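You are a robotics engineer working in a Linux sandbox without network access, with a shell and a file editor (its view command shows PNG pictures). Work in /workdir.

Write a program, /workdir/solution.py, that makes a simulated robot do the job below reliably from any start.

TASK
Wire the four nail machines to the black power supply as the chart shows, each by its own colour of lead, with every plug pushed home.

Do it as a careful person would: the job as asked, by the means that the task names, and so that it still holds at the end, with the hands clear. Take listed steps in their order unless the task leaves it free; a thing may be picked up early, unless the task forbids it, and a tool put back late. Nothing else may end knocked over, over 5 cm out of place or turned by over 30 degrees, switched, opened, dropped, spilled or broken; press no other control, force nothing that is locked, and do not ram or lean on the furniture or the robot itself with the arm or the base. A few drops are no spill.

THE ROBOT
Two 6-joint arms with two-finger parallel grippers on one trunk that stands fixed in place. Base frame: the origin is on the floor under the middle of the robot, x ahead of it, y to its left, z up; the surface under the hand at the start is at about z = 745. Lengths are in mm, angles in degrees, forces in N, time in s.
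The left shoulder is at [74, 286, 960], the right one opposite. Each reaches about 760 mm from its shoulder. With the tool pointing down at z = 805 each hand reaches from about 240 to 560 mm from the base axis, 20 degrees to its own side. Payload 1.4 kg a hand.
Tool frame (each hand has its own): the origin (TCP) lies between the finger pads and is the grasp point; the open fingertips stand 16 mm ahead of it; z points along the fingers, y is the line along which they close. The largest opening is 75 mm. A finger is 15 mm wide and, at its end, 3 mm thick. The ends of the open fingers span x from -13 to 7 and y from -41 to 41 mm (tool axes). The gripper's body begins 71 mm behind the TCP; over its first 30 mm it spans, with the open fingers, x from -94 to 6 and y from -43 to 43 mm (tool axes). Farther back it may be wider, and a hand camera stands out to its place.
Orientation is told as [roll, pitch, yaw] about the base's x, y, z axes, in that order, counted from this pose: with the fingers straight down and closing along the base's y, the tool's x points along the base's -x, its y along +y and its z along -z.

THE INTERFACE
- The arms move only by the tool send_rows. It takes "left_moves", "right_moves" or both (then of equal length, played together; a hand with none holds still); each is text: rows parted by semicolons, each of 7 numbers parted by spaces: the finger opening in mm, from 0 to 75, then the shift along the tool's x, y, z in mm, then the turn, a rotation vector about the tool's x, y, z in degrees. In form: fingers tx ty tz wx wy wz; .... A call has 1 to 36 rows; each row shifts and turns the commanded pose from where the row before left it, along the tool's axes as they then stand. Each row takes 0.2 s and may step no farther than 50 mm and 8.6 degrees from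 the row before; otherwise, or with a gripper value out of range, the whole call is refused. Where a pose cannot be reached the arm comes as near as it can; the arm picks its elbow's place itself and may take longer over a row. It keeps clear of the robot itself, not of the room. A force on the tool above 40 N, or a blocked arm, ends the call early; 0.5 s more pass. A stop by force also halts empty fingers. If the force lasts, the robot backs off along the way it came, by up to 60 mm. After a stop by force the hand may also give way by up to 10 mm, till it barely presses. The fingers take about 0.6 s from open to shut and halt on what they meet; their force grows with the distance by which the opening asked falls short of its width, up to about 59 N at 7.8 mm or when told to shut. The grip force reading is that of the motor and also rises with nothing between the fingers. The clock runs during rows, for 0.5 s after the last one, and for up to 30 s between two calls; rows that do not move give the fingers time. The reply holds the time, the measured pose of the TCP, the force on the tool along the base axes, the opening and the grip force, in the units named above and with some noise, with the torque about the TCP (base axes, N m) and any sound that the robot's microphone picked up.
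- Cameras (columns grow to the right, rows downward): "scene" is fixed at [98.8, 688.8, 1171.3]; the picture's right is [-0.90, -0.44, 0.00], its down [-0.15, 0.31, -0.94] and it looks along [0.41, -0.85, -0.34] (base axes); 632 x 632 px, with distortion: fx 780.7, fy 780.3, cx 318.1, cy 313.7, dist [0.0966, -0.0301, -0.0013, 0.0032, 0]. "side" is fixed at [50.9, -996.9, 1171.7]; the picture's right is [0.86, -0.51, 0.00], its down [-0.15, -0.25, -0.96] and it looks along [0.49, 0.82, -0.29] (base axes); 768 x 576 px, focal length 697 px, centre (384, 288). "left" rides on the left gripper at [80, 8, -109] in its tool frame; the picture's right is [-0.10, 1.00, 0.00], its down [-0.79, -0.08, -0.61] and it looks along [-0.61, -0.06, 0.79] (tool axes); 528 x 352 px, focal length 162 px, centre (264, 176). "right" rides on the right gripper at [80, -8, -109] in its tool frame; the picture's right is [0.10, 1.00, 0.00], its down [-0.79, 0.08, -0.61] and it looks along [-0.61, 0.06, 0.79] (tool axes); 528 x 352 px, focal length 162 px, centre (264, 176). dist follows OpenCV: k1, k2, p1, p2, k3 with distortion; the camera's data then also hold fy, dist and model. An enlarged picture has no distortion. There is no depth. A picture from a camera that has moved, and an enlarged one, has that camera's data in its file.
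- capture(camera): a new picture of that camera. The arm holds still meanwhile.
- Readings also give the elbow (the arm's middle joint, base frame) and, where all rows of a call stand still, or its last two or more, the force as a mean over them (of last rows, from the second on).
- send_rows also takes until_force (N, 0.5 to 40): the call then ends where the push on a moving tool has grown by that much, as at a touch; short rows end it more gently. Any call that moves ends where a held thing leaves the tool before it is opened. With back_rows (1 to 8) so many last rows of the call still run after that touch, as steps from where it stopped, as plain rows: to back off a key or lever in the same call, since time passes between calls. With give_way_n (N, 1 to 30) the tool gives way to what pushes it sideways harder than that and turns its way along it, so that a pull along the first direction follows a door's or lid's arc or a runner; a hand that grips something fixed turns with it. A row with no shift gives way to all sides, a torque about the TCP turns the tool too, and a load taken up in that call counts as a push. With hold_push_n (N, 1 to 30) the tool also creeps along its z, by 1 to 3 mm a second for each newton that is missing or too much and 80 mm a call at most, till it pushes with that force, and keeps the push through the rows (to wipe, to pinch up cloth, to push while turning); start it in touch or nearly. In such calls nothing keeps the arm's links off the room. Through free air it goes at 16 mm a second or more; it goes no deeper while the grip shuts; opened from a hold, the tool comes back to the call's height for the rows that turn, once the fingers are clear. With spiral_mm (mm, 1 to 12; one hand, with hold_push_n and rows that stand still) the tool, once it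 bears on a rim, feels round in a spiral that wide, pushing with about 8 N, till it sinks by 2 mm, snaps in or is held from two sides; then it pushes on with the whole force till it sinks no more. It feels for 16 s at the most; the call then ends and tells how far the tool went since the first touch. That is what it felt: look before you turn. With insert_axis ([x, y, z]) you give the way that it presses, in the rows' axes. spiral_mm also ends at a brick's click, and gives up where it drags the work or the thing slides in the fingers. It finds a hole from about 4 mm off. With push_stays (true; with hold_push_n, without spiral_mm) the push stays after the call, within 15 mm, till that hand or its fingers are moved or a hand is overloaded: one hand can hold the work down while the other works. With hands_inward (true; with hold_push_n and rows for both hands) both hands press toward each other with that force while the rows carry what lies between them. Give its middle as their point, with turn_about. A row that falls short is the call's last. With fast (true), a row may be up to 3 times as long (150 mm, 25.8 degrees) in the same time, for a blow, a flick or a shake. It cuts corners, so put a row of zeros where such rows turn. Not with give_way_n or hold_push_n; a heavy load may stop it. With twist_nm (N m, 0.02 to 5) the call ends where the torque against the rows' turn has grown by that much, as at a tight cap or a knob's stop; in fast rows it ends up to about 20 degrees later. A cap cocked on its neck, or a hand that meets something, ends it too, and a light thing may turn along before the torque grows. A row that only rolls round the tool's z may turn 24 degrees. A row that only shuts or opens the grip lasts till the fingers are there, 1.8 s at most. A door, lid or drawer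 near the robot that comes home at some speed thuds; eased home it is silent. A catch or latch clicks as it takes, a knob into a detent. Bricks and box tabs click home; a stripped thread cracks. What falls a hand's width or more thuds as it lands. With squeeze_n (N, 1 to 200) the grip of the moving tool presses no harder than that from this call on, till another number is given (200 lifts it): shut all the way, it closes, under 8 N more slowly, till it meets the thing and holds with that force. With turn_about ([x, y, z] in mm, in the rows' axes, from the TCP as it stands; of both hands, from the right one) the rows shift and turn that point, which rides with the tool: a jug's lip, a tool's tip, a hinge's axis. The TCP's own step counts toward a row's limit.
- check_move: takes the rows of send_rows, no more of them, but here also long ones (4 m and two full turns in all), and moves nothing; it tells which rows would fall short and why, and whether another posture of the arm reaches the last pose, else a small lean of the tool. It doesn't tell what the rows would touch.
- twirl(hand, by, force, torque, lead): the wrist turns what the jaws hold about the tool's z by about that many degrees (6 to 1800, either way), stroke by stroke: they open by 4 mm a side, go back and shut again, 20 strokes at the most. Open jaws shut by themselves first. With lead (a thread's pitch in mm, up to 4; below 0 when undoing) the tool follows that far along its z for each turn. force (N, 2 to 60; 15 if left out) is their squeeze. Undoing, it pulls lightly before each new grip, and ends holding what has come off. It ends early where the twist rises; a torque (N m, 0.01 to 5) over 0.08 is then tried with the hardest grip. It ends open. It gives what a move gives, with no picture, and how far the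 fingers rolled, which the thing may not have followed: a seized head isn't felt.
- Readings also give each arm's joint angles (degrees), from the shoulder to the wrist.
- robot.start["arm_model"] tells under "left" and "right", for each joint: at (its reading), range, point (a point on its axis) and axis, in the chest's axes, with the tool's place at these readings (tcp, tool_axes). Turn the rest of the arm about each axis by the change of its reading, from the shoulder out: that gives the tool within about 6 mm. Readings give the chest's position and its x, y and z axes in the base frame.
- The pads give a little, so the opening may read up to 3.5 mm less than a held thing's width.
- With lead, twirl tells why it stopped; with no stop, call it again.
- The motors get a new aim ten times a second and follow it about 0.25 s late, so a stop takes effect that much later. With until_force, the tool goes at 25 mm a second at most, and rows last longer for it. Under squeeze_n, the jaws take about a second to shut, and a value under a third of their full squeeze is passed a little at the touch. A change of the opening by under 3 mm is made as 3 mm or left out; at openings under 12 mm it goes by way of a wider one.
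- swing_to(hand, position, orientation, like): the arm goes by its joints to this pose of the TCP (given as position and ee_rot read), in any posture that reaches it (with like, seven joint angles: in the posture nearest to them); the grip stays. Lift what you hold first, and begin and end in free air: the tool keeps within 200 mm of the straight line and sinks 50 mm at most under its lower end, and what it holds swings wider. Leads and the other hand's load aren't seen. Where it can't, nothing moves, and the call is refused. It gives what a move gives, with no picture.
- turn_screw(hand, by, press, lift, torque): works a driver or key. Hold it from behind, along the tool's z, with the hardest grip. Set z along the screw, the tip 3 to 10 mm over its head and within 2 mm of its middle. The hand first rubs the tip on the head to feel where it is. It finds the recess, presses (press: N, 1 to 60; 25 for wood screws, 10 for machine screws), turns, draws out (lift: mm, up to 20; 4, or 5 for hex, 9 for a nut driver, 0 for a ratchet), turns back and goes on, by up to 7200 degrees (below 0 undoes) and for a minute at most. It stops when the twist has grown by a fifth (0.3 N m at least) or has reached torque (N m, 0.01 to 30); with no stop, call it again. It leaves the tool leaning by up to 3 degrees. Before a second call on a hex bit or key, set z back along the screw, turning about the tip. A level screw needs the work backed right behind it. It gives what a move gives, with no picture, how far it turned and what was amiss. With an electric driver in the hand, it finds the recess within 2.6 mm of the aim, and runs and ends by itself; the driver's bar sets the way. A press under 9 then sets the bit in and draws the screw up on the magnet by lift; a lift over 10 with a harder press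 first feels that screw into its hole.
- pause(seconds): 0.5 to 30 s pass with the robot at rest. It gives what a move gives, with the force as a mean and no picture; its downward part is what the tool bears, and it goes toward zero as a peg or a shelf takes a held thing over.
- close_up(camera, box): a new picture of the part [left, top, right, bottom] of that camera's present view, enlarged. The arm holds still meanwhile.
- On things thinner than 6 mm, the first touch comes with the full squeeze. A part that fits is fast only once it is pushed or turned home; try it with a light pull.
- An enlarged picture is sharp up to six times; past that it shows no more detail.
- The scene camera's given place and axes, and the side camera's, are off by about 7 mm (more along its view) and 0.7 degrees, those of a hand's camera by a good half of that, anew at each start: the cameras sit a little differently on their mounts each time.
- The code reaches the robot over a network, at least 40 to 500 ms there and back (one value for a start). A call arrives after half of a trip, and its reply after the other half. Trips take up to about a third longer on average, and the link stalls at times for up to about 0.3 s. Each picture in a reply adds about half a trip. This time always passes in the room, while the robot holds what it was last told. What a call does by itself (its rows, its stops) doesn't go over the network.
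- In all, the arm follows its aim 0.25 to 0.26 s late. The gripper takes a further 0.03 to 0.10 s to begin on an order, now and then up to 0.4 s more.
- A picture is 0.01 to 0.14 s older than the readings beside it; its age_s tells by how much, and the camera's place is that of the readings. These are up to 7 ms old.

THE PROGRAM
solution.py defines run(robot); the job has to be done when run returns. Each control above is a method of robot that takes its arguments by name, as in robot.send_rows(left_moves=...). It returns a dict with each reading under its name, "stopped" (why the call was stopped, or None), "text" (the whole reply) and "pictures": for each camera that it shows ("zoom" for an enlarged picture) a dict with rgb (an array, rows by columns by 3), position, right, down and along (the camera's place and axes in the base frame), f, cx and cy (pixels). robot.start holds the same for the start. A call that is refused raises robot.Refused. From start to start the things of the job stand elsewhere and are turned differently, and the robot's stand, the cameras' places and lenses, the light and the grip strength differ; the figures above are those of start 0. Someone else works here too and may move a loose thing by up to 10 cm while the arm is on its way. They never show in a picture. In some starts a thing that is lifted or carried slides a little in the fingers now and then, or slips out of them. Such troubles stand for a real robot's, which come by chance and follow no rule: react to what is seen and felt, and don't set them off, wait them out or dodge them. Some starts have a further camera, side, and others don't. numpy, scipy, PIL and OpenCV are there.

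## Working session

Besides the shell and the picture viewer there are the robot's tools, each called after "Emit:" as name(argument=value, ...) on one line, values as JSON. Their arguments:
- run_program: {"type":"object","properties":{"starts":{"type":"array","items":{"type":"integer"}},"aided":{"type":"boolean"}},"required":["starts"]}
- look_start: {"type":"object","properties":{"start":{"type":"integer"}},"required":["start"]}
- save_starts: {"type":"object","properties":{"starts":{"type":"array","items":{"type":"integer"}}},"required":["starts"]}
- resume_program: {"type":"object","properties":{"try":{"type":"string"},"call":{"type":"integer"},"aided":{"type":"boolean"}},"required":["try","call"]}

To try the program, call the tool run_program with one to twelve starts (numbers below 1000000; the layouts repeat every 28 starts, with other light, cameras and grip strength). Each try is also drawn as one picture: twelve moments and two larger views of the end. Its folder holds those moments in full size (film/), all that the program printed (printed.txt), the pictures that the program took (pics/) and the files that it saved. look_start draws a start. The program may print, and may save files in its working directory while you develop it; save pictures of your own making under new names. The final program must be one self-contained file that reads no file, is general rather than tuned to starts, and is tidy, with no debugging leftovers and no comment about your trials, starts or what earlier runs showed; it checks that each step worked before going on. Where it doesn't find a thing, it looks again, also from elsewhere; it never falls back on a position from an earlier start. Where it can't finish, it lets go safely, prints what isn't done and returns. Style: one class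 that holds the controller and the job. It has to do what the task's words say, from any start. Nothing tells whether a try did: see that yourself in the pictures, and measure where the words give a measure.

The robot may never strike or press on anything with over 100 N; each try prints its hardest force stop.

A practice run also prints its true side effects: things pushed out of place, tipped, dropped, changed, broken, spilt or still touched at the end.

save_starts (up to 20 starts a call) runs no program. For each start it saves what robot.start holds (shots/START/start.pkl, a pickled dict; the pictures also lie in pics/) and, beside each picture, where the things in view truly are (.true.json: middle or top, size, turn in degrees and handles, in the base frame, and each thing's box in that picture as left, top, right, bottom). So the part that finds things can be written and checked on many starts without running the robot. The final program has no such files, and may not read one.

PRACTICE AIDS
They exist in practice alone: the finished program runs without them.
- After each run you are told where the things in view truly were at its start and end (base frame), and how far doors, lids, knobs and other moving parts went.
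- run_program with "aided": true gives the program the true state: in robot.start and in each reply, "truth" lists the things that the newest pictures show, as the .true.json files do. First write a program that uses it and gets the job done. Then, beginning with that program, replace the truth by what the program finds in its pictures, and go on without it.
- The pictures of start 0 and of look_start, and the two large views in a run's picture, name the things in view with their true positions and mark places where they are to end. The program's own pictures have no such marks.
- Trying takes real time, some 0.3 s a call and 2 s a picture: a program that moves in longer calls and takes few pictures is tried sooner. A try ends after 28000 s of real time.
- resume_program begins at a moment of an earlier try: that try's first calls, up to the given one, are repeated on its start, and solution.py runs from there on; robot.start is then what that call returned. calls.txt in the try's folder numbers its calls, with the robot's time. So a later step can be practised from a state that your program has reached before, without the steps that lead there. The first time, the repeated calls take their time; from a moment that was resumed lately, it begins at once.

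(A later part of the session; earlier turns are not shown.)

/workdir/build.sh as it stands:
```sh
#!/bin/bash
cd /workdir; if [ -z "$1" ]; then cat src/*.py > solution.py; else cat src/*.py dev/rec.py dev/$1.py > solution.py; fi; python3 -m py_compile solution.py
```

```bash
cd /workdir && cat src/30_plugs.py src/40_plan.py
```

```text
    # ---- plugs

    @staticmethod
    def outline(view, shoulder, axis):
        """Points on a plug's silhouette: their places along the axis, the points, and outward normals."""
        side = unit(np.cross(axis, view.camera[:3, 3] - shoulder))
        angles = np.linspace(0, 2 * np.pi, 40, endpoint=False)
        circle = np.outer(np.cos(angles), side) + np.outer(np.sin(angles), np.cross(axis, side))
        hulls, kept = [], []
        for part in (BODY, RELIEF):
            points = np.concatenate([shoulder + along * axis + radius * circle for along, radius in part])
            hulls.append(points[cv2.convexHull(project(view, points).astype(np.float32), returnPoints=False)[:, 0]])
        for hull, cover, count in zip(hulls, hulls[::-1], (72, 28)):
            loop = np.vstack([hull, hull[:1]])
            way = np.r_[0, np.cumsum(np.linalg.norm(np.diff(project(view, loop), axis=0), axis=1))]
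            points = np.array([np.interp(np.arange(count) * way[-1] / count, way, c) for c in loop.T]).T
            pixels = project(view, points)
            normals = unit((np.roll(pixels, -1, 0) - np.roll(pixels, 1, 0))[:, ::-1] * [1, -1])
            normals *= np.sign(np.sum(normals * (pixels - pixels.mean(0))))
            cover = project(view, cover).astype(np.float32)
            gap = np.array([-cv2.pointPolygonTest(cover, tuple(pixel), True) for pixel in pixels])
            along = (points - shoulder) @ axis
            keep = (gap > way[-1] / count / 2) & (along > RELIEF[1][0] + 0.5)
            kept.append((along[keep], points[keep], normals[keep]))
        return [np.concatenate(column) for column in zip(*kept)]

    def fit_plug(self, views, colour, shoulder, axis, doubt, slack=0.4, search=(4, 3, 2, 1.5, 1.2, 1.2)):
        """Fit a plug's silhouette to its paint's edges in some views.

        doubt is how far the first guess may be off: along the axis, sideways and upward in mm, then in yaw
        and pitch in degrees. Every view but the first may be out of place by slack.
        """
        maps = [cv2.GaussianBlur(strength(view.rgb, LEADS[colour]), (0, 0), 0.7) for view in views]
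        covers = [cabled(view.rgb, colour) for view in views]
        left = unit(np.cross(UP, axis))
        frame = np.array([axis, left, np.cross(axis, left)])
        spread = np.r_[doubt[:3], np.radians(doubt[3:]), [1e-3] * 3, [slack] * (3 * len(views) - 3)]
        state = np.zeros(len(spread))
        for span in search:
            place, way = shoulder + state[:3] @ frame, unit(axis + state[3:5] @ frame[1:])
            normal, pull, scores = np.diag(spread ** -2), -state / spread ** 2, []
            for k, (view, paint, cover) in enumerate(zip(views, maps, covers)):
                own = slice(5 + 3 * k, 8 + 3 * k)
                along, points, outward = self.outline(view, place + state[own], way)
                pixels = project(view, points)
                gain = np.array([np.sum((project(view, points + d) - pixels) * outward, 1) for d in np.eye(3)]).T
                size = np.linalg.norm(gain, axis=1)
                steps = np.arange(-span - 0.5, span + 0.51, 0.125)
                values = sample(paint, pixels[:, None] + (outward * size[:, None])[:, None] * steps[:, None])
                falls = values[:, :-8] - values[:, 8:]
                best = (falls * (1 - 0.4 * (steps[4:-4] / span) ** 2)).argmax(1)
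                off = np.array([summit(fall, index) for fall, index in zip(falls, best)]) * 0.125 - span
                level = max(0.1, np.median(values[:, 0])) * np.minimum(1, size / 3)
                shown = 1 - sample(cover, (pixels - outward * size[:, None])[None])[0]
                clear = shown * np.clip(falls[np.arange(len(best)), best] / level * 4 - 0.6, 0, 1)
                weight = clear / (1 + (off / (0.3 * span)) ** 2) ** 2 / (0.35 ** 2 + (0.5 / size) ** 2)
                slope = np.zeros((len(off), len(state)))
                slope[:, own] = gain / size[:, None]
                slope[:, :3] = slope[:, own] @ frame.T
                slope[:, 3:5] = slope[:, 1:3] * along[:, None]
                normal += slope.T @ (slope * weight[:, None])
                pull += slope.T @ (off * weight)
                scores.append(np.mean(clear * (np.abs(off) < 0.6 + 0.4 / size)) / max(0.7, shown.mean()))
            state = state + np.linalg.solve(normal, pull)
        return Record(colour=colour, shoulder=shoulder + state[:3] @ frame,
                      axis=unit(axis + state[3:5] @ frame[1:]), scores=np.array(scores))

    def spot_plugs(self, view, colour):
        """The plugs of a colour that a view shows lying on the bench."""
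        eye = view.camera[:3, 3]
        span = np.arange(-1.5 * eye[2] - 60, 1.5 * eye[2] + 60)
        points = grid(np.r_[eye[:2], PLUG_RADIUS], heading(0), heading(90), span, span)
        mask = sample(painted(view.rgb, LEADS[colour]).astype(np.float32), project(view, points)) > 0.5
        cover = cabled(view.rgb, colour)
        mask |= (ndimage.binary_closing(mask, np.ones((3, 3)), 5)
                 & ndimage.binary_dilation(sample(cover, project(view, points)) > 0.3, iterations=2))
        width = cv2.GaussianBlur(cv2.distanceTransform(mask.astype(np.uint8), cv2.DIST_L2, 5), (0, 0), 1.0)
        cores = points[(width > 3.4) & (width == ndimage.maximum_filter(width, 7))]
        paint = np.minimum(1, strength(view.rgb, LEADS[colour]) / 0.18)
        inner = [(a, s) for a in (-3, -10, -18, -25) for s in (-4, 0, 4)] + [(a, 0) for a in (-31, -35, -39, -43)]
        outer = [(a, s) for a in (-3, -14, -25) for s in (-8.5, 8.5)] + [(a, s) for a in (-40, -44) for s in (-5, 5)]
        guesses = []
        for core in cores:
            axes = np.array([heading(yaw) for yaw in range(0, 360, 12)])[:, None, None]
            ray = unit(core - eye)
            lead = 2.5 + PLUG_RADIUS * np.abs(axes @ ray) / np.sqrt(1 - (axes @ ray) ** 2)
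            sides = unit(np.cross(axes, ray))
            shoulders = core + axes * np.arange(2, 25, 3)[:, None, None]

            def held(image, spots, ahead=0):
                along, across = np.array(spots, float).T[..., None]
                pixels = project(view, shoulders + axes * (along + ahead) + sides * across)
                return sample(image, pixels.reshape(-1, len(spots), 2)).mean(1).reshape(pixels.shape[:2])

            score = (held(np.maximum(paint, 0.6 * cover), inner) - 0.5 * held(paint, outer)
                     - 0.5 * held(paint, [(0, -3), (0, 0), (0, 3)], lead[..., None]))
            i, j = np.unravel_index(score.argmax(), score.shape)
            guesses.append((score[i, j], shoulders[i, j, 0], axes[i, 0, 0]))
        plugs = []
        for score, shoulder, axis in sorted(guesses, key=lambda guess: -guess[0])[:12]:
            if score > 0.5 and all(np.linalg.norm(shoulder - 14 * axis - self.middle(plug)) > 11 for plug in plugs):
                plugs.append(self.fit_plug([view], colour, shoulder, axis, (6, 6, 2, 12, 3)))
        return [plug for plug in plugs if plug.scores[0] > 0.45
                and in_sight(view, project(view, plug.shoulder + np.outer([0, -34], plug.axis))).all()]

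    @staticmethod
    def middle(plug):
        return plug.shoulder + plug.axis * BODY[1][0] / 2


    # ---- choosing the next plug

    def empty(self, colour=None):
        """The sockets that still wait for a plug, from left to right."""
        sockets = [s for s in self.inlets + self.outlets if not s.plug and colour in (None, s.colour)]
        return sorted(sockets, key=lambda socket: socket.centre @ self.row.right)

    def hover(self, spot):
        """Bring a hand high over a spot on the bench, facing the row; returns its arm, or None."""
        for arm, tilt in product(self.arms[::1 if spot[1] > -80 else -1], (0, 15, 30)):
            goal = pose(attitude(yaw_of(self.row.ahead), tilt), np.r_[spot[:2], 150])
            if self.reach(arm, goal) > 2:
                self.go(arm, goal)
                return arm
        return None

    def scan(self, spread):
        """Views from above of the bench in front of the row, to both sides of its middle."""
        row = self.row
        nearest = min(self.arms, key=lambda arm: np.linalg.norm(self.tool(arm)[:3, 3] - row.middle))
        arms = (self.hover(row.middle - side * spread * row.right - back * row.ahead)
                for side, back in product((nearest.side, -nearest.side), (45, 175)))
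        return [self.look(arm, self.tool(arm)[:3, 3] * [1, 1, 0], 1.5) for arm in arms if arm]

    def mosaic(self, views):
        """One view of the bench from straight above, each part taken from the view that shows it most steeply."""
        row = self.row
        points = grid(row.middle + 3 * UP, row.right, -row.ahead, np.arange(-560, 560), np.arange(-80, 320))
        rgb, steepest = np.zeros(points.shape, np.uint8), np.zeros(points.shape[:2])
        for view in views:
            pixels = project(view, points)
            steep = in_sight(view, pixels) * unit(view.camera[:3, 3] - points)[..., 2]
            rgb[steep > steepest] = sample(view.rgb, pixels)[steep > steepest]
            steepest = np.maximum(steepest, steep)
        return Record(rgb=rgb, points=points, seen=steepest > 0.6, f=1e5, centre=np.array([560, 80]),
                      camera=pose(np.c_[row.right, -row.ahead, -UP], row.middle + 1e5 * UP))

    def loose_plugs(self, views, colour):
        """The plugs of a colour that lie in front of the row, each as the best view shows it."""
        seated = [socket.centre - 14 * socket.axis for socket in self.inlets + self.outlets if socket.plug]
        found, plugs = [], []
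        for view in views:
            eye = view.camera[:3, 3]
            for plug in self.spot_plugs(view, colour):
                ray, place = unit(self.middle(plug) - eye), self.middle(plug) - self.row.middle
                if (abs(place @ self.row.right) < 520 and place @ self.row.ahead < 70
                        and all(np.linalg.norm(np.cross(other - eye, ray)) > 12 for other in seated)):
                    found.append((plug.scores[0] - 0.6 * ray[2], plug))
        for _, plug in sorted(found, key=lambda entry: -entry[0]):
            if all(np.linalg.norm(self.middle(plug) - self.middle(other)) > 12 for other in plugs):
                plugs.append(plug)
        return plugs[:len(self.empty(colour))]

    @staticmethod
    def lead_maps(bench, colour):
        """Where the bench shows a lead, where the others, and how likely that lead runs at each place."""
        own, others = np.minimum(1, strength(bench.rgb, LEADS[colour]) / 0.15), cabled(bench.rgb, colour)
        return Record(**vars(bench), colour=colour, own=own, others=others,
                      track=cv2.GaussianBlur(np.maximum(own, 0.3 * others), (0, 0), 1.2))

    @staticmethod
    def follow(lead, start, yaw, length):
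        """Points, a millimetre apart, along a lead from a place and direction on, as far as it shows."""
        path, bends, unseen = [start], np.arange(-32, 33, 4), 0
        while len(path) < length and unseen < 6:
            ways = np.array([heading(yaw + bend) for bend in bends])
            ahead = sample(lead.track, project(lead, path[-1] + ways[:, None] * np.arange(2, 30)[:, None]))
            yaw += bends[np.argmax(ahead[:, :12].mean(1) + 0.3 * ahead.mean(1) - np.abs(bends) / 300)]
            path += [path[-1] + step * heading(yaw) for step in range(1, 6)]
            unseen = (unseen + 1) * (sample(lead.own, project(lead, np.array([path[-5:]]))).mean() < 0.3)
        return np.array(path[:len(path) - 5 * unseen])

    def loose_ends(self, lead, known):
        """Ends of a lead, away from some known places, at which no plug could be made out."""
        mask = lead.seen & painted(lead.rgb, LEADS[lead.colour])
        thick = cv2.distanceTransform(mask.astype(np.uint8), cv2.DIST_L2, 5) > 4
        blobs = ndimage.binary_dilation(thick, iterations=5)
        seeds, ends = lead.points[mask & ~blobs & (lead.track > 0.7)], []
        while len(seeds) > 60:
            seed = seeds[len(seeds) // 2]
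            near = seeds[np.linalg.norm(seeds - seed, axis=1) < 10]
            yaw, halves = yaw_of(np.linalg.svd(near - near.mean(0))[2][0]), []
            for way in (yaw, yaw + 180):
                half = self.follow(lead, seed, way, 600)
                inside = np.cumsum(sample(blobs.astype(np.float32), project(lead, half[None]))[0])
                halves.append(half[inside < 30])
            path = np.concatenate([halves[0][::-1], halves[1]])
            seeds = seeds[np.linalg.norm(seeds[:, None] - np.r_[path[::4], [seed]], axis=2).min(1) > 6]
            for end in (path, path[::-1]) if len(path) > 110 else ():
                if all(np.linalg.norm((end[:60] - place)[:, :2], axis=1).min() > gap for place, gap in known):
                    ends.append(Record(colour=lead.colour, shoulder=end[0], axis=unit(end[0] - end[30]),
                                       scores=[0.0], path=end))
        return ends

    @staticmethod
    def holds(lead, plug):
        """For each hold along a plug's lead: a plug in line with the lead there, and what other leads do to it."""
        path, found = plug.path, {}
        hidden = cv2.dilate(lead.others, np.ones((5, 5))) * (cv2.dilate(lead.own, np.ones((3, 3))) < 0.8)
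        under = sample(hidden, project(lead, path[None]))[0] > 0.5
        for k in {-int(style.hold) for style in GRIPS if 8 - style.hold < len(path)}:
            axis = unit((path[k - 8] - path[k + 8]) * [1, 1, 0])
            landing = grid(path[k], axis, np.cross(UP, axis), np.arange(-8, 9), np.arange(-11, 12))
            if plug.scores[0] or k > 60:
                found[-k] = Record(colour=plug.colour, shoulder=path[k] + k * axis, axis=axis,
                                   crowding=min(1.0, sample(lead.others, project(lead, landing)).sum() / 50),
                                   pinned=under[:k].any(), covered=under[max(0, k - 8):k + 50].any())
        return found

    @staticmethod
    def grasp(plug, style):
        """The tool's pose for taking a lying plug, with the fingers' ends just off the bench."""
        rotation = turn(np.radians(style.roll) * plug.axis) @ attitude(yaw_of(plug.axis) + style.flip, style.tilt)
        spot = (plug.shoulder + style.hold * plug.axis) * [1, 1, 0]
        return pose(rotation, spot + (np.abs(rotation[2, :2]) @ [6.5, 8]) * UP - rotation @ FINGER_END)

    def ease(self, arm, goal):
        """The least of the joints' room in degrees and the hand's in mm, for coming down to a pose."""
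        return min(2 * self.clearance(goal) - 8, *(self.reach(arm, shifted(goal, up * UP)) for up in (0, 30, 60)))

    @staticmethod
    def presenting(held, socket, roll, gap):
        """The tool's pose that puts a held plug in line with a socket, its tip a gap short of it."""
        def axes(ahead, up):
            left = unit(np.cross(up, ahead))
            return np.c_[ahead, left, np.cross(ahead, left)]
        rotation = axes(socket.axis, turn(np.radians(roll) * socket.axis) @ UP) @ axes(held.axis, -UP).T
        return pose(rotation, socket.centre - (BARREL + gap) * socket.axis - rotation @ held.shoulder)

    @staticmethod
    def carried(frame, plug):
        """A plug in other axes."""
        return Record(colour=plug.colour, shoulder=apply(frame, plug.shoulder), axis=frame[:3, :3] @ plug.axis)

    def well_held(self, colour):
        """A plug in tool axes, as it lies in the grip for plugging."""
        plug = Record(colour=colour, shoulder=PLUG_RADIUS * UP, axis=heading(0))
        return self.carried(inverse(self.grasp(plug, PLUGGING)), plug)

    def stance(self, arm, socket):
        """The sideways lean with which an arm can push a plug into a socket, or None."""
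        held = self.well_held(socket.colour)
        for roll in (0, -8 * arm.side, -16 * arm.side, 8 * arm.side, 16 * arm.side):
            far, home = (self.presenting(held, socket, roll, gap) for gap in (20, -BARREL))
            if min(self.reach(arm, far), self.reach(arm, home)) > 5:
                return roll
        return None

    def resting_place(self, bench, move):
        """Where to lay a plug down so that it can be taken afresh for its socket, and at what cost; or None."""
        row, plug, socket = self.row, move.hold, move.socket
        takers = [taker for taker in self.arms if self.stance(taker, socket) is not None]
        room = cv2.distanceTransform((bench.seen & (cabled(bench.rgb) < 0.5)).astype(np.uint8), cv2.DIST_L2, 5)
        places = grid(row.middle + PLUG_RADIUS * UP, row.right, row.ahead, np.arange(-390, 391, 13), np.arange(-190, 20, 13))
        options = []
        for yaw in range(-90, 91, 15):
            axis = heading(yaw_of(row.ahead) + yaw)
            free = np.min([sample(room, project(bench, places + along * axis)) + spare
                           for along, spare in ((0, 0), (18, 6), (-18, 6), (-45, 16))], axis=0)
            costs = (np.linalg.norm(places - self.middle(plug), axis=2) / 150 + np.maximum(0, 28 - free) / 5
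                     + np.linalg.norm(places - socket.centre, axis=2) / 300 + abs(yaw) / 90
                     + abs(wrap(yaw_of(axis) - yaw_of(plug.axis))) / 250)
            options += [(cost, place + 14 * axis, axis) for cost, place in zip(costs[free > 6], places[free > 6])]
        spring = min(0.8, 0.4 + 0.2 * socket.regrips)
        for cost, shoulder, axis in sorted(options, key=lambda option: option[0])[:2500]:
            laid = Record(shoulder=shoulder, axis=axis, cost=cost)
            sprung = Record(shoulder=shoulder, axis=heading(yaw_of(axis) + spring * wrap(yaw_of(plug.axis) - yaw_of(axis))))
            if (self.ease(move.arm, self.grasp(laid, move.style)) > 3 and any(
                    all(self.ease(taker, self.grasp(lie, PLUGGING)) > 7 for lie in (sprung, laid)) for taker in takers)):
                return laid
        return None

    def failed(self, plug):
        """The picks that went wrong where a plug lies."""
        return [failure for failure in self.failures if np.linalg.norm(failure.place - self.middle(plug)) < 20]

    def moves(self, views, bench, inlet, guess):
        """The ways to take a plug of a machine's lead, each with its cost; leads that lie by their machines go first."""
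        sockets, lead = self.empty(inlet.colour), self.lead_maps(bench, inlet.colour)
        plugs = self.loose_plugs(views, inlet.colour) if sockets else []
        for plug in plugs:
            body = plug.shoulder - np.outer(np.arange(38), plug.axis)
            plug.path = np.concatenate([body[:-1], self.follow(lead, body[-1], yaw_of(-plug.axis), 170)])
        paired = len(plugs) == 2
        if paired:
            right = np.cross(plugs[0].axis + plugs[1].axis, UP)
            plugs.sort(key=lambda plug: plug.shoulder @ right)
        sure = [(plug.path[min(45, len(plug.path) - 1)], 5) for plug in plugs if plug.scores[0] > SURE]
        if guess and len(sure) < len(sockets):
            seated = [(s.centre, 70) for s in self.inlets + self.outlets if s.plug and s.colour == inlet.colour]
            plugs += self.loose_ends(lead, sure + seated)
        for i, plug in enumerate(plugs):
            remoteness = abs(np.median((lead.points[lead.own > 0.9] - inlet.centre) @ self.row.right))
            holds, failures = self.holds(lead, plug), self.failed(plug)
            self.log("seen", plug.colour, *plug.shoulder[:2].round(), round(yaw_of(plug.axis)), round(plug.scores[0], 2),
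                     " ".join(f"{-k}:{h.crowding:.1f}" + "c" * int(h.covered) for k, h in sorted(holds.items())[::-1]))
            for arm, (j, socket) in product(self.arms, enumerate(sockets)):
                able = self.stance(arm, socket) is not None
                for style in (style for style in GRIPS if style.hold in holds):
                    hold, direct = holds[style.hold], able and style is PLUGGING
                    cost = (remoteness / 60 + 8 * len(sockets) + 5 * (paired and i != j)
                            + 20 * np.clip(0.7 - plug.scores[0], 0, 0.25) + 7 * hold.crowding + 8 * hold.covered
                            + (BODY_HOLD - style.hold) / 60 + style.flip / 180 + abs(style.roll) / 30
                            + (2 + socket.regrips) * (not direct)
                            + sum(0.5 + 2 * (failure.style.hold == style.hold) + 2 * (failure.style == style)
                                  for failure in failures))
                    yield Record(cost=cost, plug=plug, hold=hold, arm=arm, style=style, socket=socket, direct=direct)

    def choose(self, views, guess):
        """The most promising next move: a plug, its socket, the arm and grip, and where to regrip if need be.

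        With guess, a lead may also be taken near an end whose plug is not made out.
        """
        bench, best, searches = self.mosaic(views), None, 0
        moves = [move for inlet in self.inlets for move in self.moves(views, bench, inlet, guess)]
        for move in sorted(moves, key=lambda move: move.cost):
            if best and move.cost >= best.cost:
                break
            ease = self.ease(move.arm, self.grasp(move.hold, move.style))
            if ease < 1 or (not move.direct and searches > (6 if best else 24)):
                continue
            searches += not move.direct
            move.rest = None if move.direct else self.resting_place(bench, move)
            move.cost += max(0, 5 - ease) / 5 + (move.rest.cost - 1 if move.rest else 0)
            if (move.direct or move.rest) and not (best and best.cost <= move.cost):
                best = move
        return best
```

```bash
cd /workdir && cat src/50_act.py src/90_end.py dev/rec.py dev/x.py dev/y.py
```

```text
    # ---- handling a plug

    def locate_plug(self, arm, plug, style):
        """Come down over a lying plug and measure it from close by; None if it isn't there."""
        self.go(arm, shifted(self.grasp(plug, style), 60 * UP))
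        high = self.look(arm, self.middle(plug), 3)
        seen = [self.fit_plug([high], plug.colour, plug.shoulder, plug.axis, (4, 4, 2, 8, 2))]
        seen += [other for other in self.spot_plugs(high, plug.colour)
                 if other.axis @ plug.axis > 0.95 and np.linalg.norm(other.shoulder - plug.shoulder) < 15]
        plug = max(seen, key=lambda other: other.scores[0])
        if plug.scores[0] < 0.5:
            self.log("pick: not there", plug.scores)
            return None
        self.move(arm, [shifted(self.grasp(plug, style), 24 * UP)], step=12)
        views = [self.look(arm, self.middle(plug), 3), high]
        plug = self.fit_plug(views, plug.colour, plug.shoulder, plug.axis, (4, 4, 2, 5, 2))
        self.log("pick", plug.shoulder, yaw_of(plug.axis).round(), plug.axis[2].round(2), plug.scores)
        return plug if plug.scores[0] > 0.5 else None

    def locate_cable(self, arm, hold, style):
        """Come down over a stretch of cable and centre on it; None if it isn't there."""
        self.go(arm, shifted(self.grasp(hold, style), 35 * UP))
        spot, left = (hold.shoulder + style.hold * hold.axis) * [1, 1, 0] + 2 * UP, np.cross(UP, hold.axis)
        view, across = self.look(arm, spot, 3), np.arange(-12, 12.1, 0.5)
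        points = grid(spot, left, hold.axis, across, np.arange(-6, 7))
        shares = painted(sample(view.rgb, project(view, points)), LEADS[hold.colour]).mean(0)
        scores = ndimage.gaussian_filter1d(shares, 3) - np.abs(across) / 60
        self.log("pick cable", across[scores.argmax()], scores.max().round(2))
        if scores.max() < 0.25:
            return None
        return Record(colour=hold.colour, shoulder=hold.shoulder + across[scores.argmax()] * left, axis=hold.axis)

    @staticmethod
    def dangle(style):
        """The height to which the fingers have to rise for a plug taken by its cable to hang free."""
        return 0 if style.hold == BODY_HOLD else min(25 - style.hold, 140)

    def lift(self, arm, start):
        """Raise a lead from a pose; False if two pictures on the way show another one coming along."""
        turned = turn(np.radians(np.copysign(14, wrap(yaw_of(self.row.ahead) - yaw_of(-start[:3, 0])))) * UP)
        along = True
        for goal in (shifted(start, 25 * UP), pose(turned @ start[:3, :3], start[:3, 3] + 50 * UP)):
            if not self.move(arm, [goal]):
                return False
            ends = apply(self.tool(arm), FINGER_END)
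            view = self.look(arm, ends, 3)
            across = view.tool[:3, 1]
            back = unit(np.cross(ends - view.camera[:3, 3], across))
            patch = sample(view.rgb, project(view, grid(ends, across, back, np.arange(-14, 14, 0.25), np.arange(-40, 40, 0.25))))
            cores = ndimage.distance_transform_edt(cabled(patch, arm.held.colour)) > 5
            along = along & ndimage.binary_dilation(cores, iterations=8)
        self.log("  lifted", along.sum() / 16)
        return along.sum() / 16 < 45

    def pick(self, move):
        """Take a lying lead by its plug or cable, draw it back from under other leads and lift it."""
        arm, style, tries = move.arm, move.style, len(self.failed(move.plug))
        by_plug = style.hold == BODY_HOLD
        self.failures.append(Record(place=self.middle(move.plug), style=style))
        arm.opening = OPENING
        hold = self.locate_plug(arm, move.plug, style) if by_plug else self.locate_cable(arm, move.hold, style)
        if hold is None:
            return False
        goal, axis = self.grasp(hold, style), unit(hold.axis * [1, 1, 0])
        arm.opening = 19 if by_plug else 14
        self.move(arm, [shifted(goal, 17 * UP)], step=10)
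        self.creep(arm, shifted(goal, 15 * UP), -UP, 1.5)
        self.creep(arm, goal, -UP, 2.0, pace=6)
        if not by_plug:
            self.nudge(arm, -3 * UP)
        if np.linalg.norm((self.tool(arm) - goal)[:3, 3]) < (4 if move.direct else 6):
            self.grip(arm, 0, 2)
        arm.held = self.carried(inverse(self.tool(arm)), hold)
        arm.held.shoulder[1] = arm.held.axis[1] = 0
        self.log("  width", arm.width, (self.tool(arm) - goal)[:3, 3], self.lag(arm))
        least, most = (9.5, 12.5) if by_plug else (1.0, 5.5)
        above = shifted(goal, max(8, self.dangle(style) - 25) * UP)
        ends = [shifted(above, -back * axis) for back in (50, 35, 25, 15, 8, 0)[int(by_plug) if move.hold.pinned else 3:]]
        end = next((end for end in ends if self.ease(arm, end) > 2), above)
        if least < arm.width < most and self.move(arm, [above, end][by_plug:], step=8 if by_plug else 20):
            if self.lift(arm, end) or (tries > 2 and arm.width > least):
                self.failures.pop()
                return True
            self.move(arm, [above, shifted(goal, 4 * UP)])
        self.let_go(arm)
        return False

    def let_go(self, arm):
        """Open the fingers and draw them out upward."""
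        self.grip(arm, OPENING, 2)
        arm.held = None
        self.nudge(arm, 30 * UP - 15 * self.tool(arm)[:3, 2])

    def lay_down(self, arm, rest, style):
        """Put the held plug on the bench at rest, or where it is if its lead won't go that far."""
        if arm.width > 1:
            goal, hang = self.grasp(rest, style), self.dangle(style)
            starts = [shifted(goal, max(12, hang) * UP + lead * hang * rest.axis) for lead in (0.6, 0.3, 0)]
            start = next((start for start in starts if self.ease(arm, start) > 0), starts[-1])
            if not (self.go(arm, start) and self.move(arm, [shifted(goal, 12 * UP)])) and arm.width > 1:
                here = self.tool(arm)
                goal = shifted(here, (goal - here)[2, 3] * UP)
                while self.clearance(goal) < 8:
                    goal = shifted(goal, -10 * self.row.ahead)
                self.move(arm, [shifted(goal, (here - goal)[2, 3] * UP), shifted(goal, 12 * UP)])
            if arm.width > 1:
                self.creep(arm, shifted(goal, UP), -UP, 6, pace=8)
        self.let_go(arm)

    def inspect(self, arm, socket, roll):
        """Measure the held plug and the socket in one picture through the fingers; False if either is not seen."""
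        aside = 0.35 * (arm.mount[1, 3] + arm.error[7])
        for gap, drop in ((28, 10), (20, 8), (36, 14), (14, 8)):
            goal = self.presenting(arm.held, socket, roll, gap)
            goal = shifted(goal, aside * goal[:3, 1] - drop * UP)
            if self.reach(arm, goal) < 2:
                continue
            close = np.linalg.norm((goal - self.tool(arm))[:3, 3]) < 45
            if not (self.move(arm, [goal], step=10) if close else self.go(arm, goal)) or arm.width < 8.5:
                return False
            self.creep(arm, goal, socket.axis, 2.0)
            view = self.look(arm, (socket.centre + apply(self.tool(arm), self.middle(arm.held))) / 2, 4)
            plug = self.carried(view.tool, arm.held)
            plug = self.fit_plug([view], plug.colour, plug.shoulder, plug.axis, (2, 1, 3, 1, 8))
            spots = self.rings(view, socket.centre, socket.axis, 7, 7, 3)
            held = self.carried(inverse(view.tool), plug)
            self.log("  inspect", held.shoulder, held.axis, plug.scores, [(round(a, 2), b - socket.centre) for a, b in spots])
            if plug.scores[0] > 0.55:
                arm.held = held
                if spots and spots[0][0] > 0.5:
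                    socket.centre = spots[0][1]
                    return True
        return False

    def press(self, arm, socket):
        """Push the held plug straight in, harder and harder; True once it is heard to snap home."""
        def depth(force):
            return (apply(self.tool(arm), arm.held.shoulder) - socket.centre) @ socket.axis + BARREL - FLEX * force

        def rest():
            return shifted(touch, self.level[:3, :3].T @ socket.axis * np.clip(depths[-1] - depths[0], 0, BARREL))

        touch = shifted(arm.aim, -self.level[:3, :3].T @ socket.axis * max(0, self.lag(arm) @ socket.axis - 3))
        depths = [depth(0)]
        for force in (3, 7, 11, 14, 16, 18, 20, 21.5):
            aim = self.bearing(arm, rest(), socket.centre, force * socket.axis)
            if np.linalg.norm(difference(aim, rest())[1]) > np.radians(37):
                break
            moved = self.send(arm, line(arm.aim, aim, 12))
            depths.append(depth(force))
            if "snap" in self.heard or not moved or (force > 10 and depths[-1] - depths[1] < 1.5 and depths[-1] < 3.5):
                break
        self.send(arm, line(arm.aim, rest(), 12) + [rest()])
        self.log("  press", force, "snap" in self.heard, np.round(depths, 1), self.offs(arm, socket), np.degrees(np.linalg.norm(difference(aim, rest())[1])).round())
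        return "snap" in self.heard

    def seat(self, arm, socket):
        """Press the held plug home and let go of it. One that doesn't snap is drawn back, unless it sits fast."""
        if not self.press(arm, socket):
            self.nudge(arm, -(self.lag(arm) @ socket.axis + 12) * socket.axis)
            self.log("  withdraw", self.lag(arm), arm.width)
            if arm.width < 8.5 or self.lag(arm) @ socket.axis > -8:
                return False
            self.nudge(arm, 10 * socket.axis)
            self.press(arm, socket)
        socket.plug = True
        self.let_go(arm)
        return True

    def plug_in(self, arm, socket):
        """Bring the held plug home in a socket; where that fails, lay it down in front of it."""
        roll = self.stance(arm, socket)
        for left, up in ((0, 0), (0, 0), (0, -2), (0, 2), (2, 0), (-2, 0)):
            if arm.width < 8.5 or not self.inspect(arm, socket, roll):
                break
            offset, self.heard = left * np.cross(UP, socket.axis) + up * UP, ""
            goals = [shifted(self.presenting(arm.held, socket, roll, gap), offset) for gap in (16, 8, 3, -2)]
            if not (self.move(arm, goals[:2], step=8) and self.creep(arm, goals[2], socket.axis, 0.8)
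                    and self.creep(arm, goals[3], socket.axis, 1.3, pace=1.5)):
                break
            self.log("  touch", self.offs(arm, socket), (arm.aim - arm.read)[:3, 3])
            if self.seat(arm, socket):
                return True
            self.move(arm, goals[:1], step=6)
        self.lay_down(arm, Record(shoulder=socket.centre - 70 * socket.axis, axis=socket.axis), PLUGGING)
        return False

    def offs(self, arm, socket):
        return np.array([socket.axis, np.cross(UP, socket.axis), UP]) @ (apply(self.tool(arm), arm.held.shoulder) - socket.centre)

    def seated(self, socket):
        """The plug that a look from above shows in a socket, or None."""
        for back in (10, 80):
            arm = self.hover(socket.centre - back * self.row.ahead)
            if arm:
                view = self.look(arm, socket.centre - 14 * socket.axis, 5)
                plug = self.fit_plug([view], socket.colour, socket.centre - 2 * socket.axis, socket.axis,
                                     (5, 4, 0.3, 4, 3))
                self.log("  review", socket.name, np.array([socket.axis, np.cross(UP, socket.axis), UP]) @ (plug.shoulder - socket.centre), plug.axis - socket.axis, plug.scores)
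                if plug.scores[0] > SURE:
                    return plug
        return None

    def mend(self, arm, socket):
        """After a failure at a socket: push home a plug that was left in it, or else look where the socket is."""
        plug, roll = self.seated(socket), self.stance(arm, socket)
        if plug is None or roll is None:
            self.find_again(socket)
            return
        gap = (socket.centre - plug.shoulder) @ socket.axis - BARREL
        goal, arm.opening = self.presenting(self.well_held(socket.colour), socket, roll, gap), OPENING
        self.log("  MEND", gap)
        self.go(arm, shifted(goal, 25 * UP))
        self.creep(arm, goal, -UP, 1.5, pace=6)
        self.grip(arm, 0, 2)
        arm.held, self.heard = self.well_held(socket.colour), ""
        if arm.width < 8.5 or not self.seat(arm, socket):
            self.plug_in(arm, socket)

    # ---- the job

    def next_move(self):
        """Look over the bench, and farther afield if no plug is plain to see, for the next thing to do."""
        views, move = [], None
        for spread in (150, 330, 60):
            guess = bool(views)
            views += self.scan(spread)
            move = self.choose(views, guess)
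            if move and (guess or move.plug.scores[0] > SURE):
                break
        return move

    def wire(self):
        """Plug in one plug after the other, and at the end look whether each is still in its socket."""
        for _ in range(40):
            self.ck()
            move = self.next_move()
            if move is None:
                return
            self.log("MOVE", move.plug.colour, move.plug.shoulder.round(), move.socket.name, move.arm.name, vars(move.style),
                     round(move.cost, 1), move.rest and (move.rest.shoulder.round(), round(yaw_of(move.rest.axis))))
            if not self.pick(move):
                continue
            if not move.direct:
                move.socket.regrips += 1
                self.lay_down(move.arm, move.rest, move.style)
            elif not self.plug_in(move.arm, move.socket):
                self.mend(move.arm, move.socket)
            if not self.empty():
                for socket in sorted(self.inlets + self.outlets, key=lambda socket: socket.centre @ self.row.right):
                    socket.plug = bool(self.seated(socket)) or not self.find_again(socket)
            if not self.empty():
                return

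    def work(self):
        try:
            if self.survey():
                self.wire()
        except self.robot.Refused as refusal:
            print(f"The robot refused a call: {refusal}")
        for arm in self.arms:
            if arm.held:
                self.lay_down(arm, Record(shoulder=self.row.middle - 90 * self.row.ahead, axis=self.row.ahead), PLUGGING)
            self.park(arm)
        if not self.voltages:
            print("Not done: the machines, the supply or the chart could not be made out.")
            return
        for socket in self.empty():
            print(f"Not done: the {socket.colour} lead is not in the {socket.name}.")


def run(robot):
    Wirer(robot).work()


import pickle as _pk, time as _tm, traceback as _tb
np.set_printoptions(precision=2, suppress=True, linewidth=200)
_LOG = []
def log(*a): _LOG.append(' '.join(str(x) for x in a))
class Rec:
    def __init__(s, robot):
        s.r = robot; s.start = robot.start; s.Refused = robot.Refused; s.calls = []; s.last = robot.start
    def __getattr__(s, name):
        def f(**k):
            r = getattr(s.r, name)(**k)
            c = dict(r); c['pictures'] = {n: {a: (cv2.imencode('.png', b)[1] if a == 'rgb' else b) for a, b in p.items()} for n, p in r['pictures'].items()}
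            s.calls.append((name, k, c)); s.last = r
            if r['stopped']: log('  STOP', len(s.calls), r['stopped'])
            return r
        return f
def run(robot):
    r = Rec(robot)
    try: main(r)
    except Exception: log(_tb.format_exc()); print(_tb.format_exc()[-150:])
    _pk.dump((robot.start, r.calls), open('rec.pkl', 'wb'))
    open('log.txt', 'w').write('\n'.join(_LOG) + '\n')
def ck(w, name, **extra):
    d = {k: v for k, v in w.__dict__.items() if k not in ('robot', 'views', 'links')}
    log('CK', name, len(w.robot.calls))
    _pk.dump((d, extra), open(f'ck_{name}.pkl', 'wb'))
def load(r, path):
    w = Wirer.__new__(Wirer); w.__dict__, extra = _pk.load(open('/workdir/runs/' + path, 'rb'))
    w.robot = r; w.views = []; w.links = []
    if 'left_position' in r.start: w.take(r.start)
    return w, Record(**extra)
def extra_text(r):
    return [l for l in r.last['text'].split('\n') if not l.startswith(('t:', 'left', 'right', 'chest'))]
def truth(r, name):
    return [(t['centre'], t.get('yaw'), t.get('tilt')) for t in r.last.get('truth', []) if t['name'] == name]
np.set_printoptions(legacy='1.25')
Wirer.log = lambda s, *a: log(len(s.robot.calls), *a)
Wirer.ck = lambda s: ck(s, len(s.robot.calls))
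def state_at(r, run, call):
    """state of a recorded run just after `call` (aims rebuilt from the rows)"""
    import glob, re
    n = max(c for c in (int(re.findall(r'ck_(\d+)', f)[0]) for f in glob.glob(f'/workdir/runs/{run}/ck_[0-9]*.pkl')) if c <= call)
    w, _ = load(r, f'{run}/ck_{n}.pkl')
    for nm, k, c in _pk.load(open(f'/workdir/runs/{run}/rec.pkl', 'rb'))[1][n:call]:
        if nm == 'send_rows':
            w.take(c); a = w.arms['right_moves' in k]
            for row in k[a.name + '_moves'].split(';'):
                v = np.array(row.split(), float); a.opening = v[0]; a.aim = a.aim @ pose(turn(np.radians(v[4:])), v[1:4])
            if c['stopped'] or 'out of reach' in c['text']: a.aim = a.read
    return w
def fixed(r, w, cam, P, half=45):
    p = _pk.load(open('/workdir/runs/' + w.run + '/rec.pkl', 'rb'))[0]['pictures'][cam]
    d = apply(inverse(w.level), P) - p['position']; u = p['cx'] + p['f'] * (d @ p['right']) / (d @ p['along']); v = p['cy'] + p['f'] * (d @ p['down']) / (d @ p['along'])
    r.close_up(camera=cam, box=[int(u - half), int(v - half), int(u + half), int(v + half)])
def main(r):
    w = Wirer(r); w.work()
    if w.row:
        w.ck(); w.scan(150)
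        for a in w.arms: w.park(a)
def main(r):
    w = state_at(r, RUN, CALL); w.run = RUN; w.failures = []
    for a in w.arms: a.lost = True
    lift = w.lift
    def spy(arm, start):
        ok = lift(arm, start); fixed(r, w, 'scene', w.tool(arm)[:3, 3] - 40 * UP, 130); return ok
    Wirer.lift = staticmethod(spy)
    w.wire(); w.ck(); w.scan(150)
    for a in w.arms: w.park(a)
RUN, CALL = '017_start5', 450
```

```bash
cd /workdir && ./build.sh x && python3 -m pyflakes solution.py 2>/dev/null | head; cp -r src tmp/src_021; df -h /workdir | tail -1; du -sh runs
```

```text
/dev/vda        252G  5.1G   77G   7% /
2.9G	runs
```

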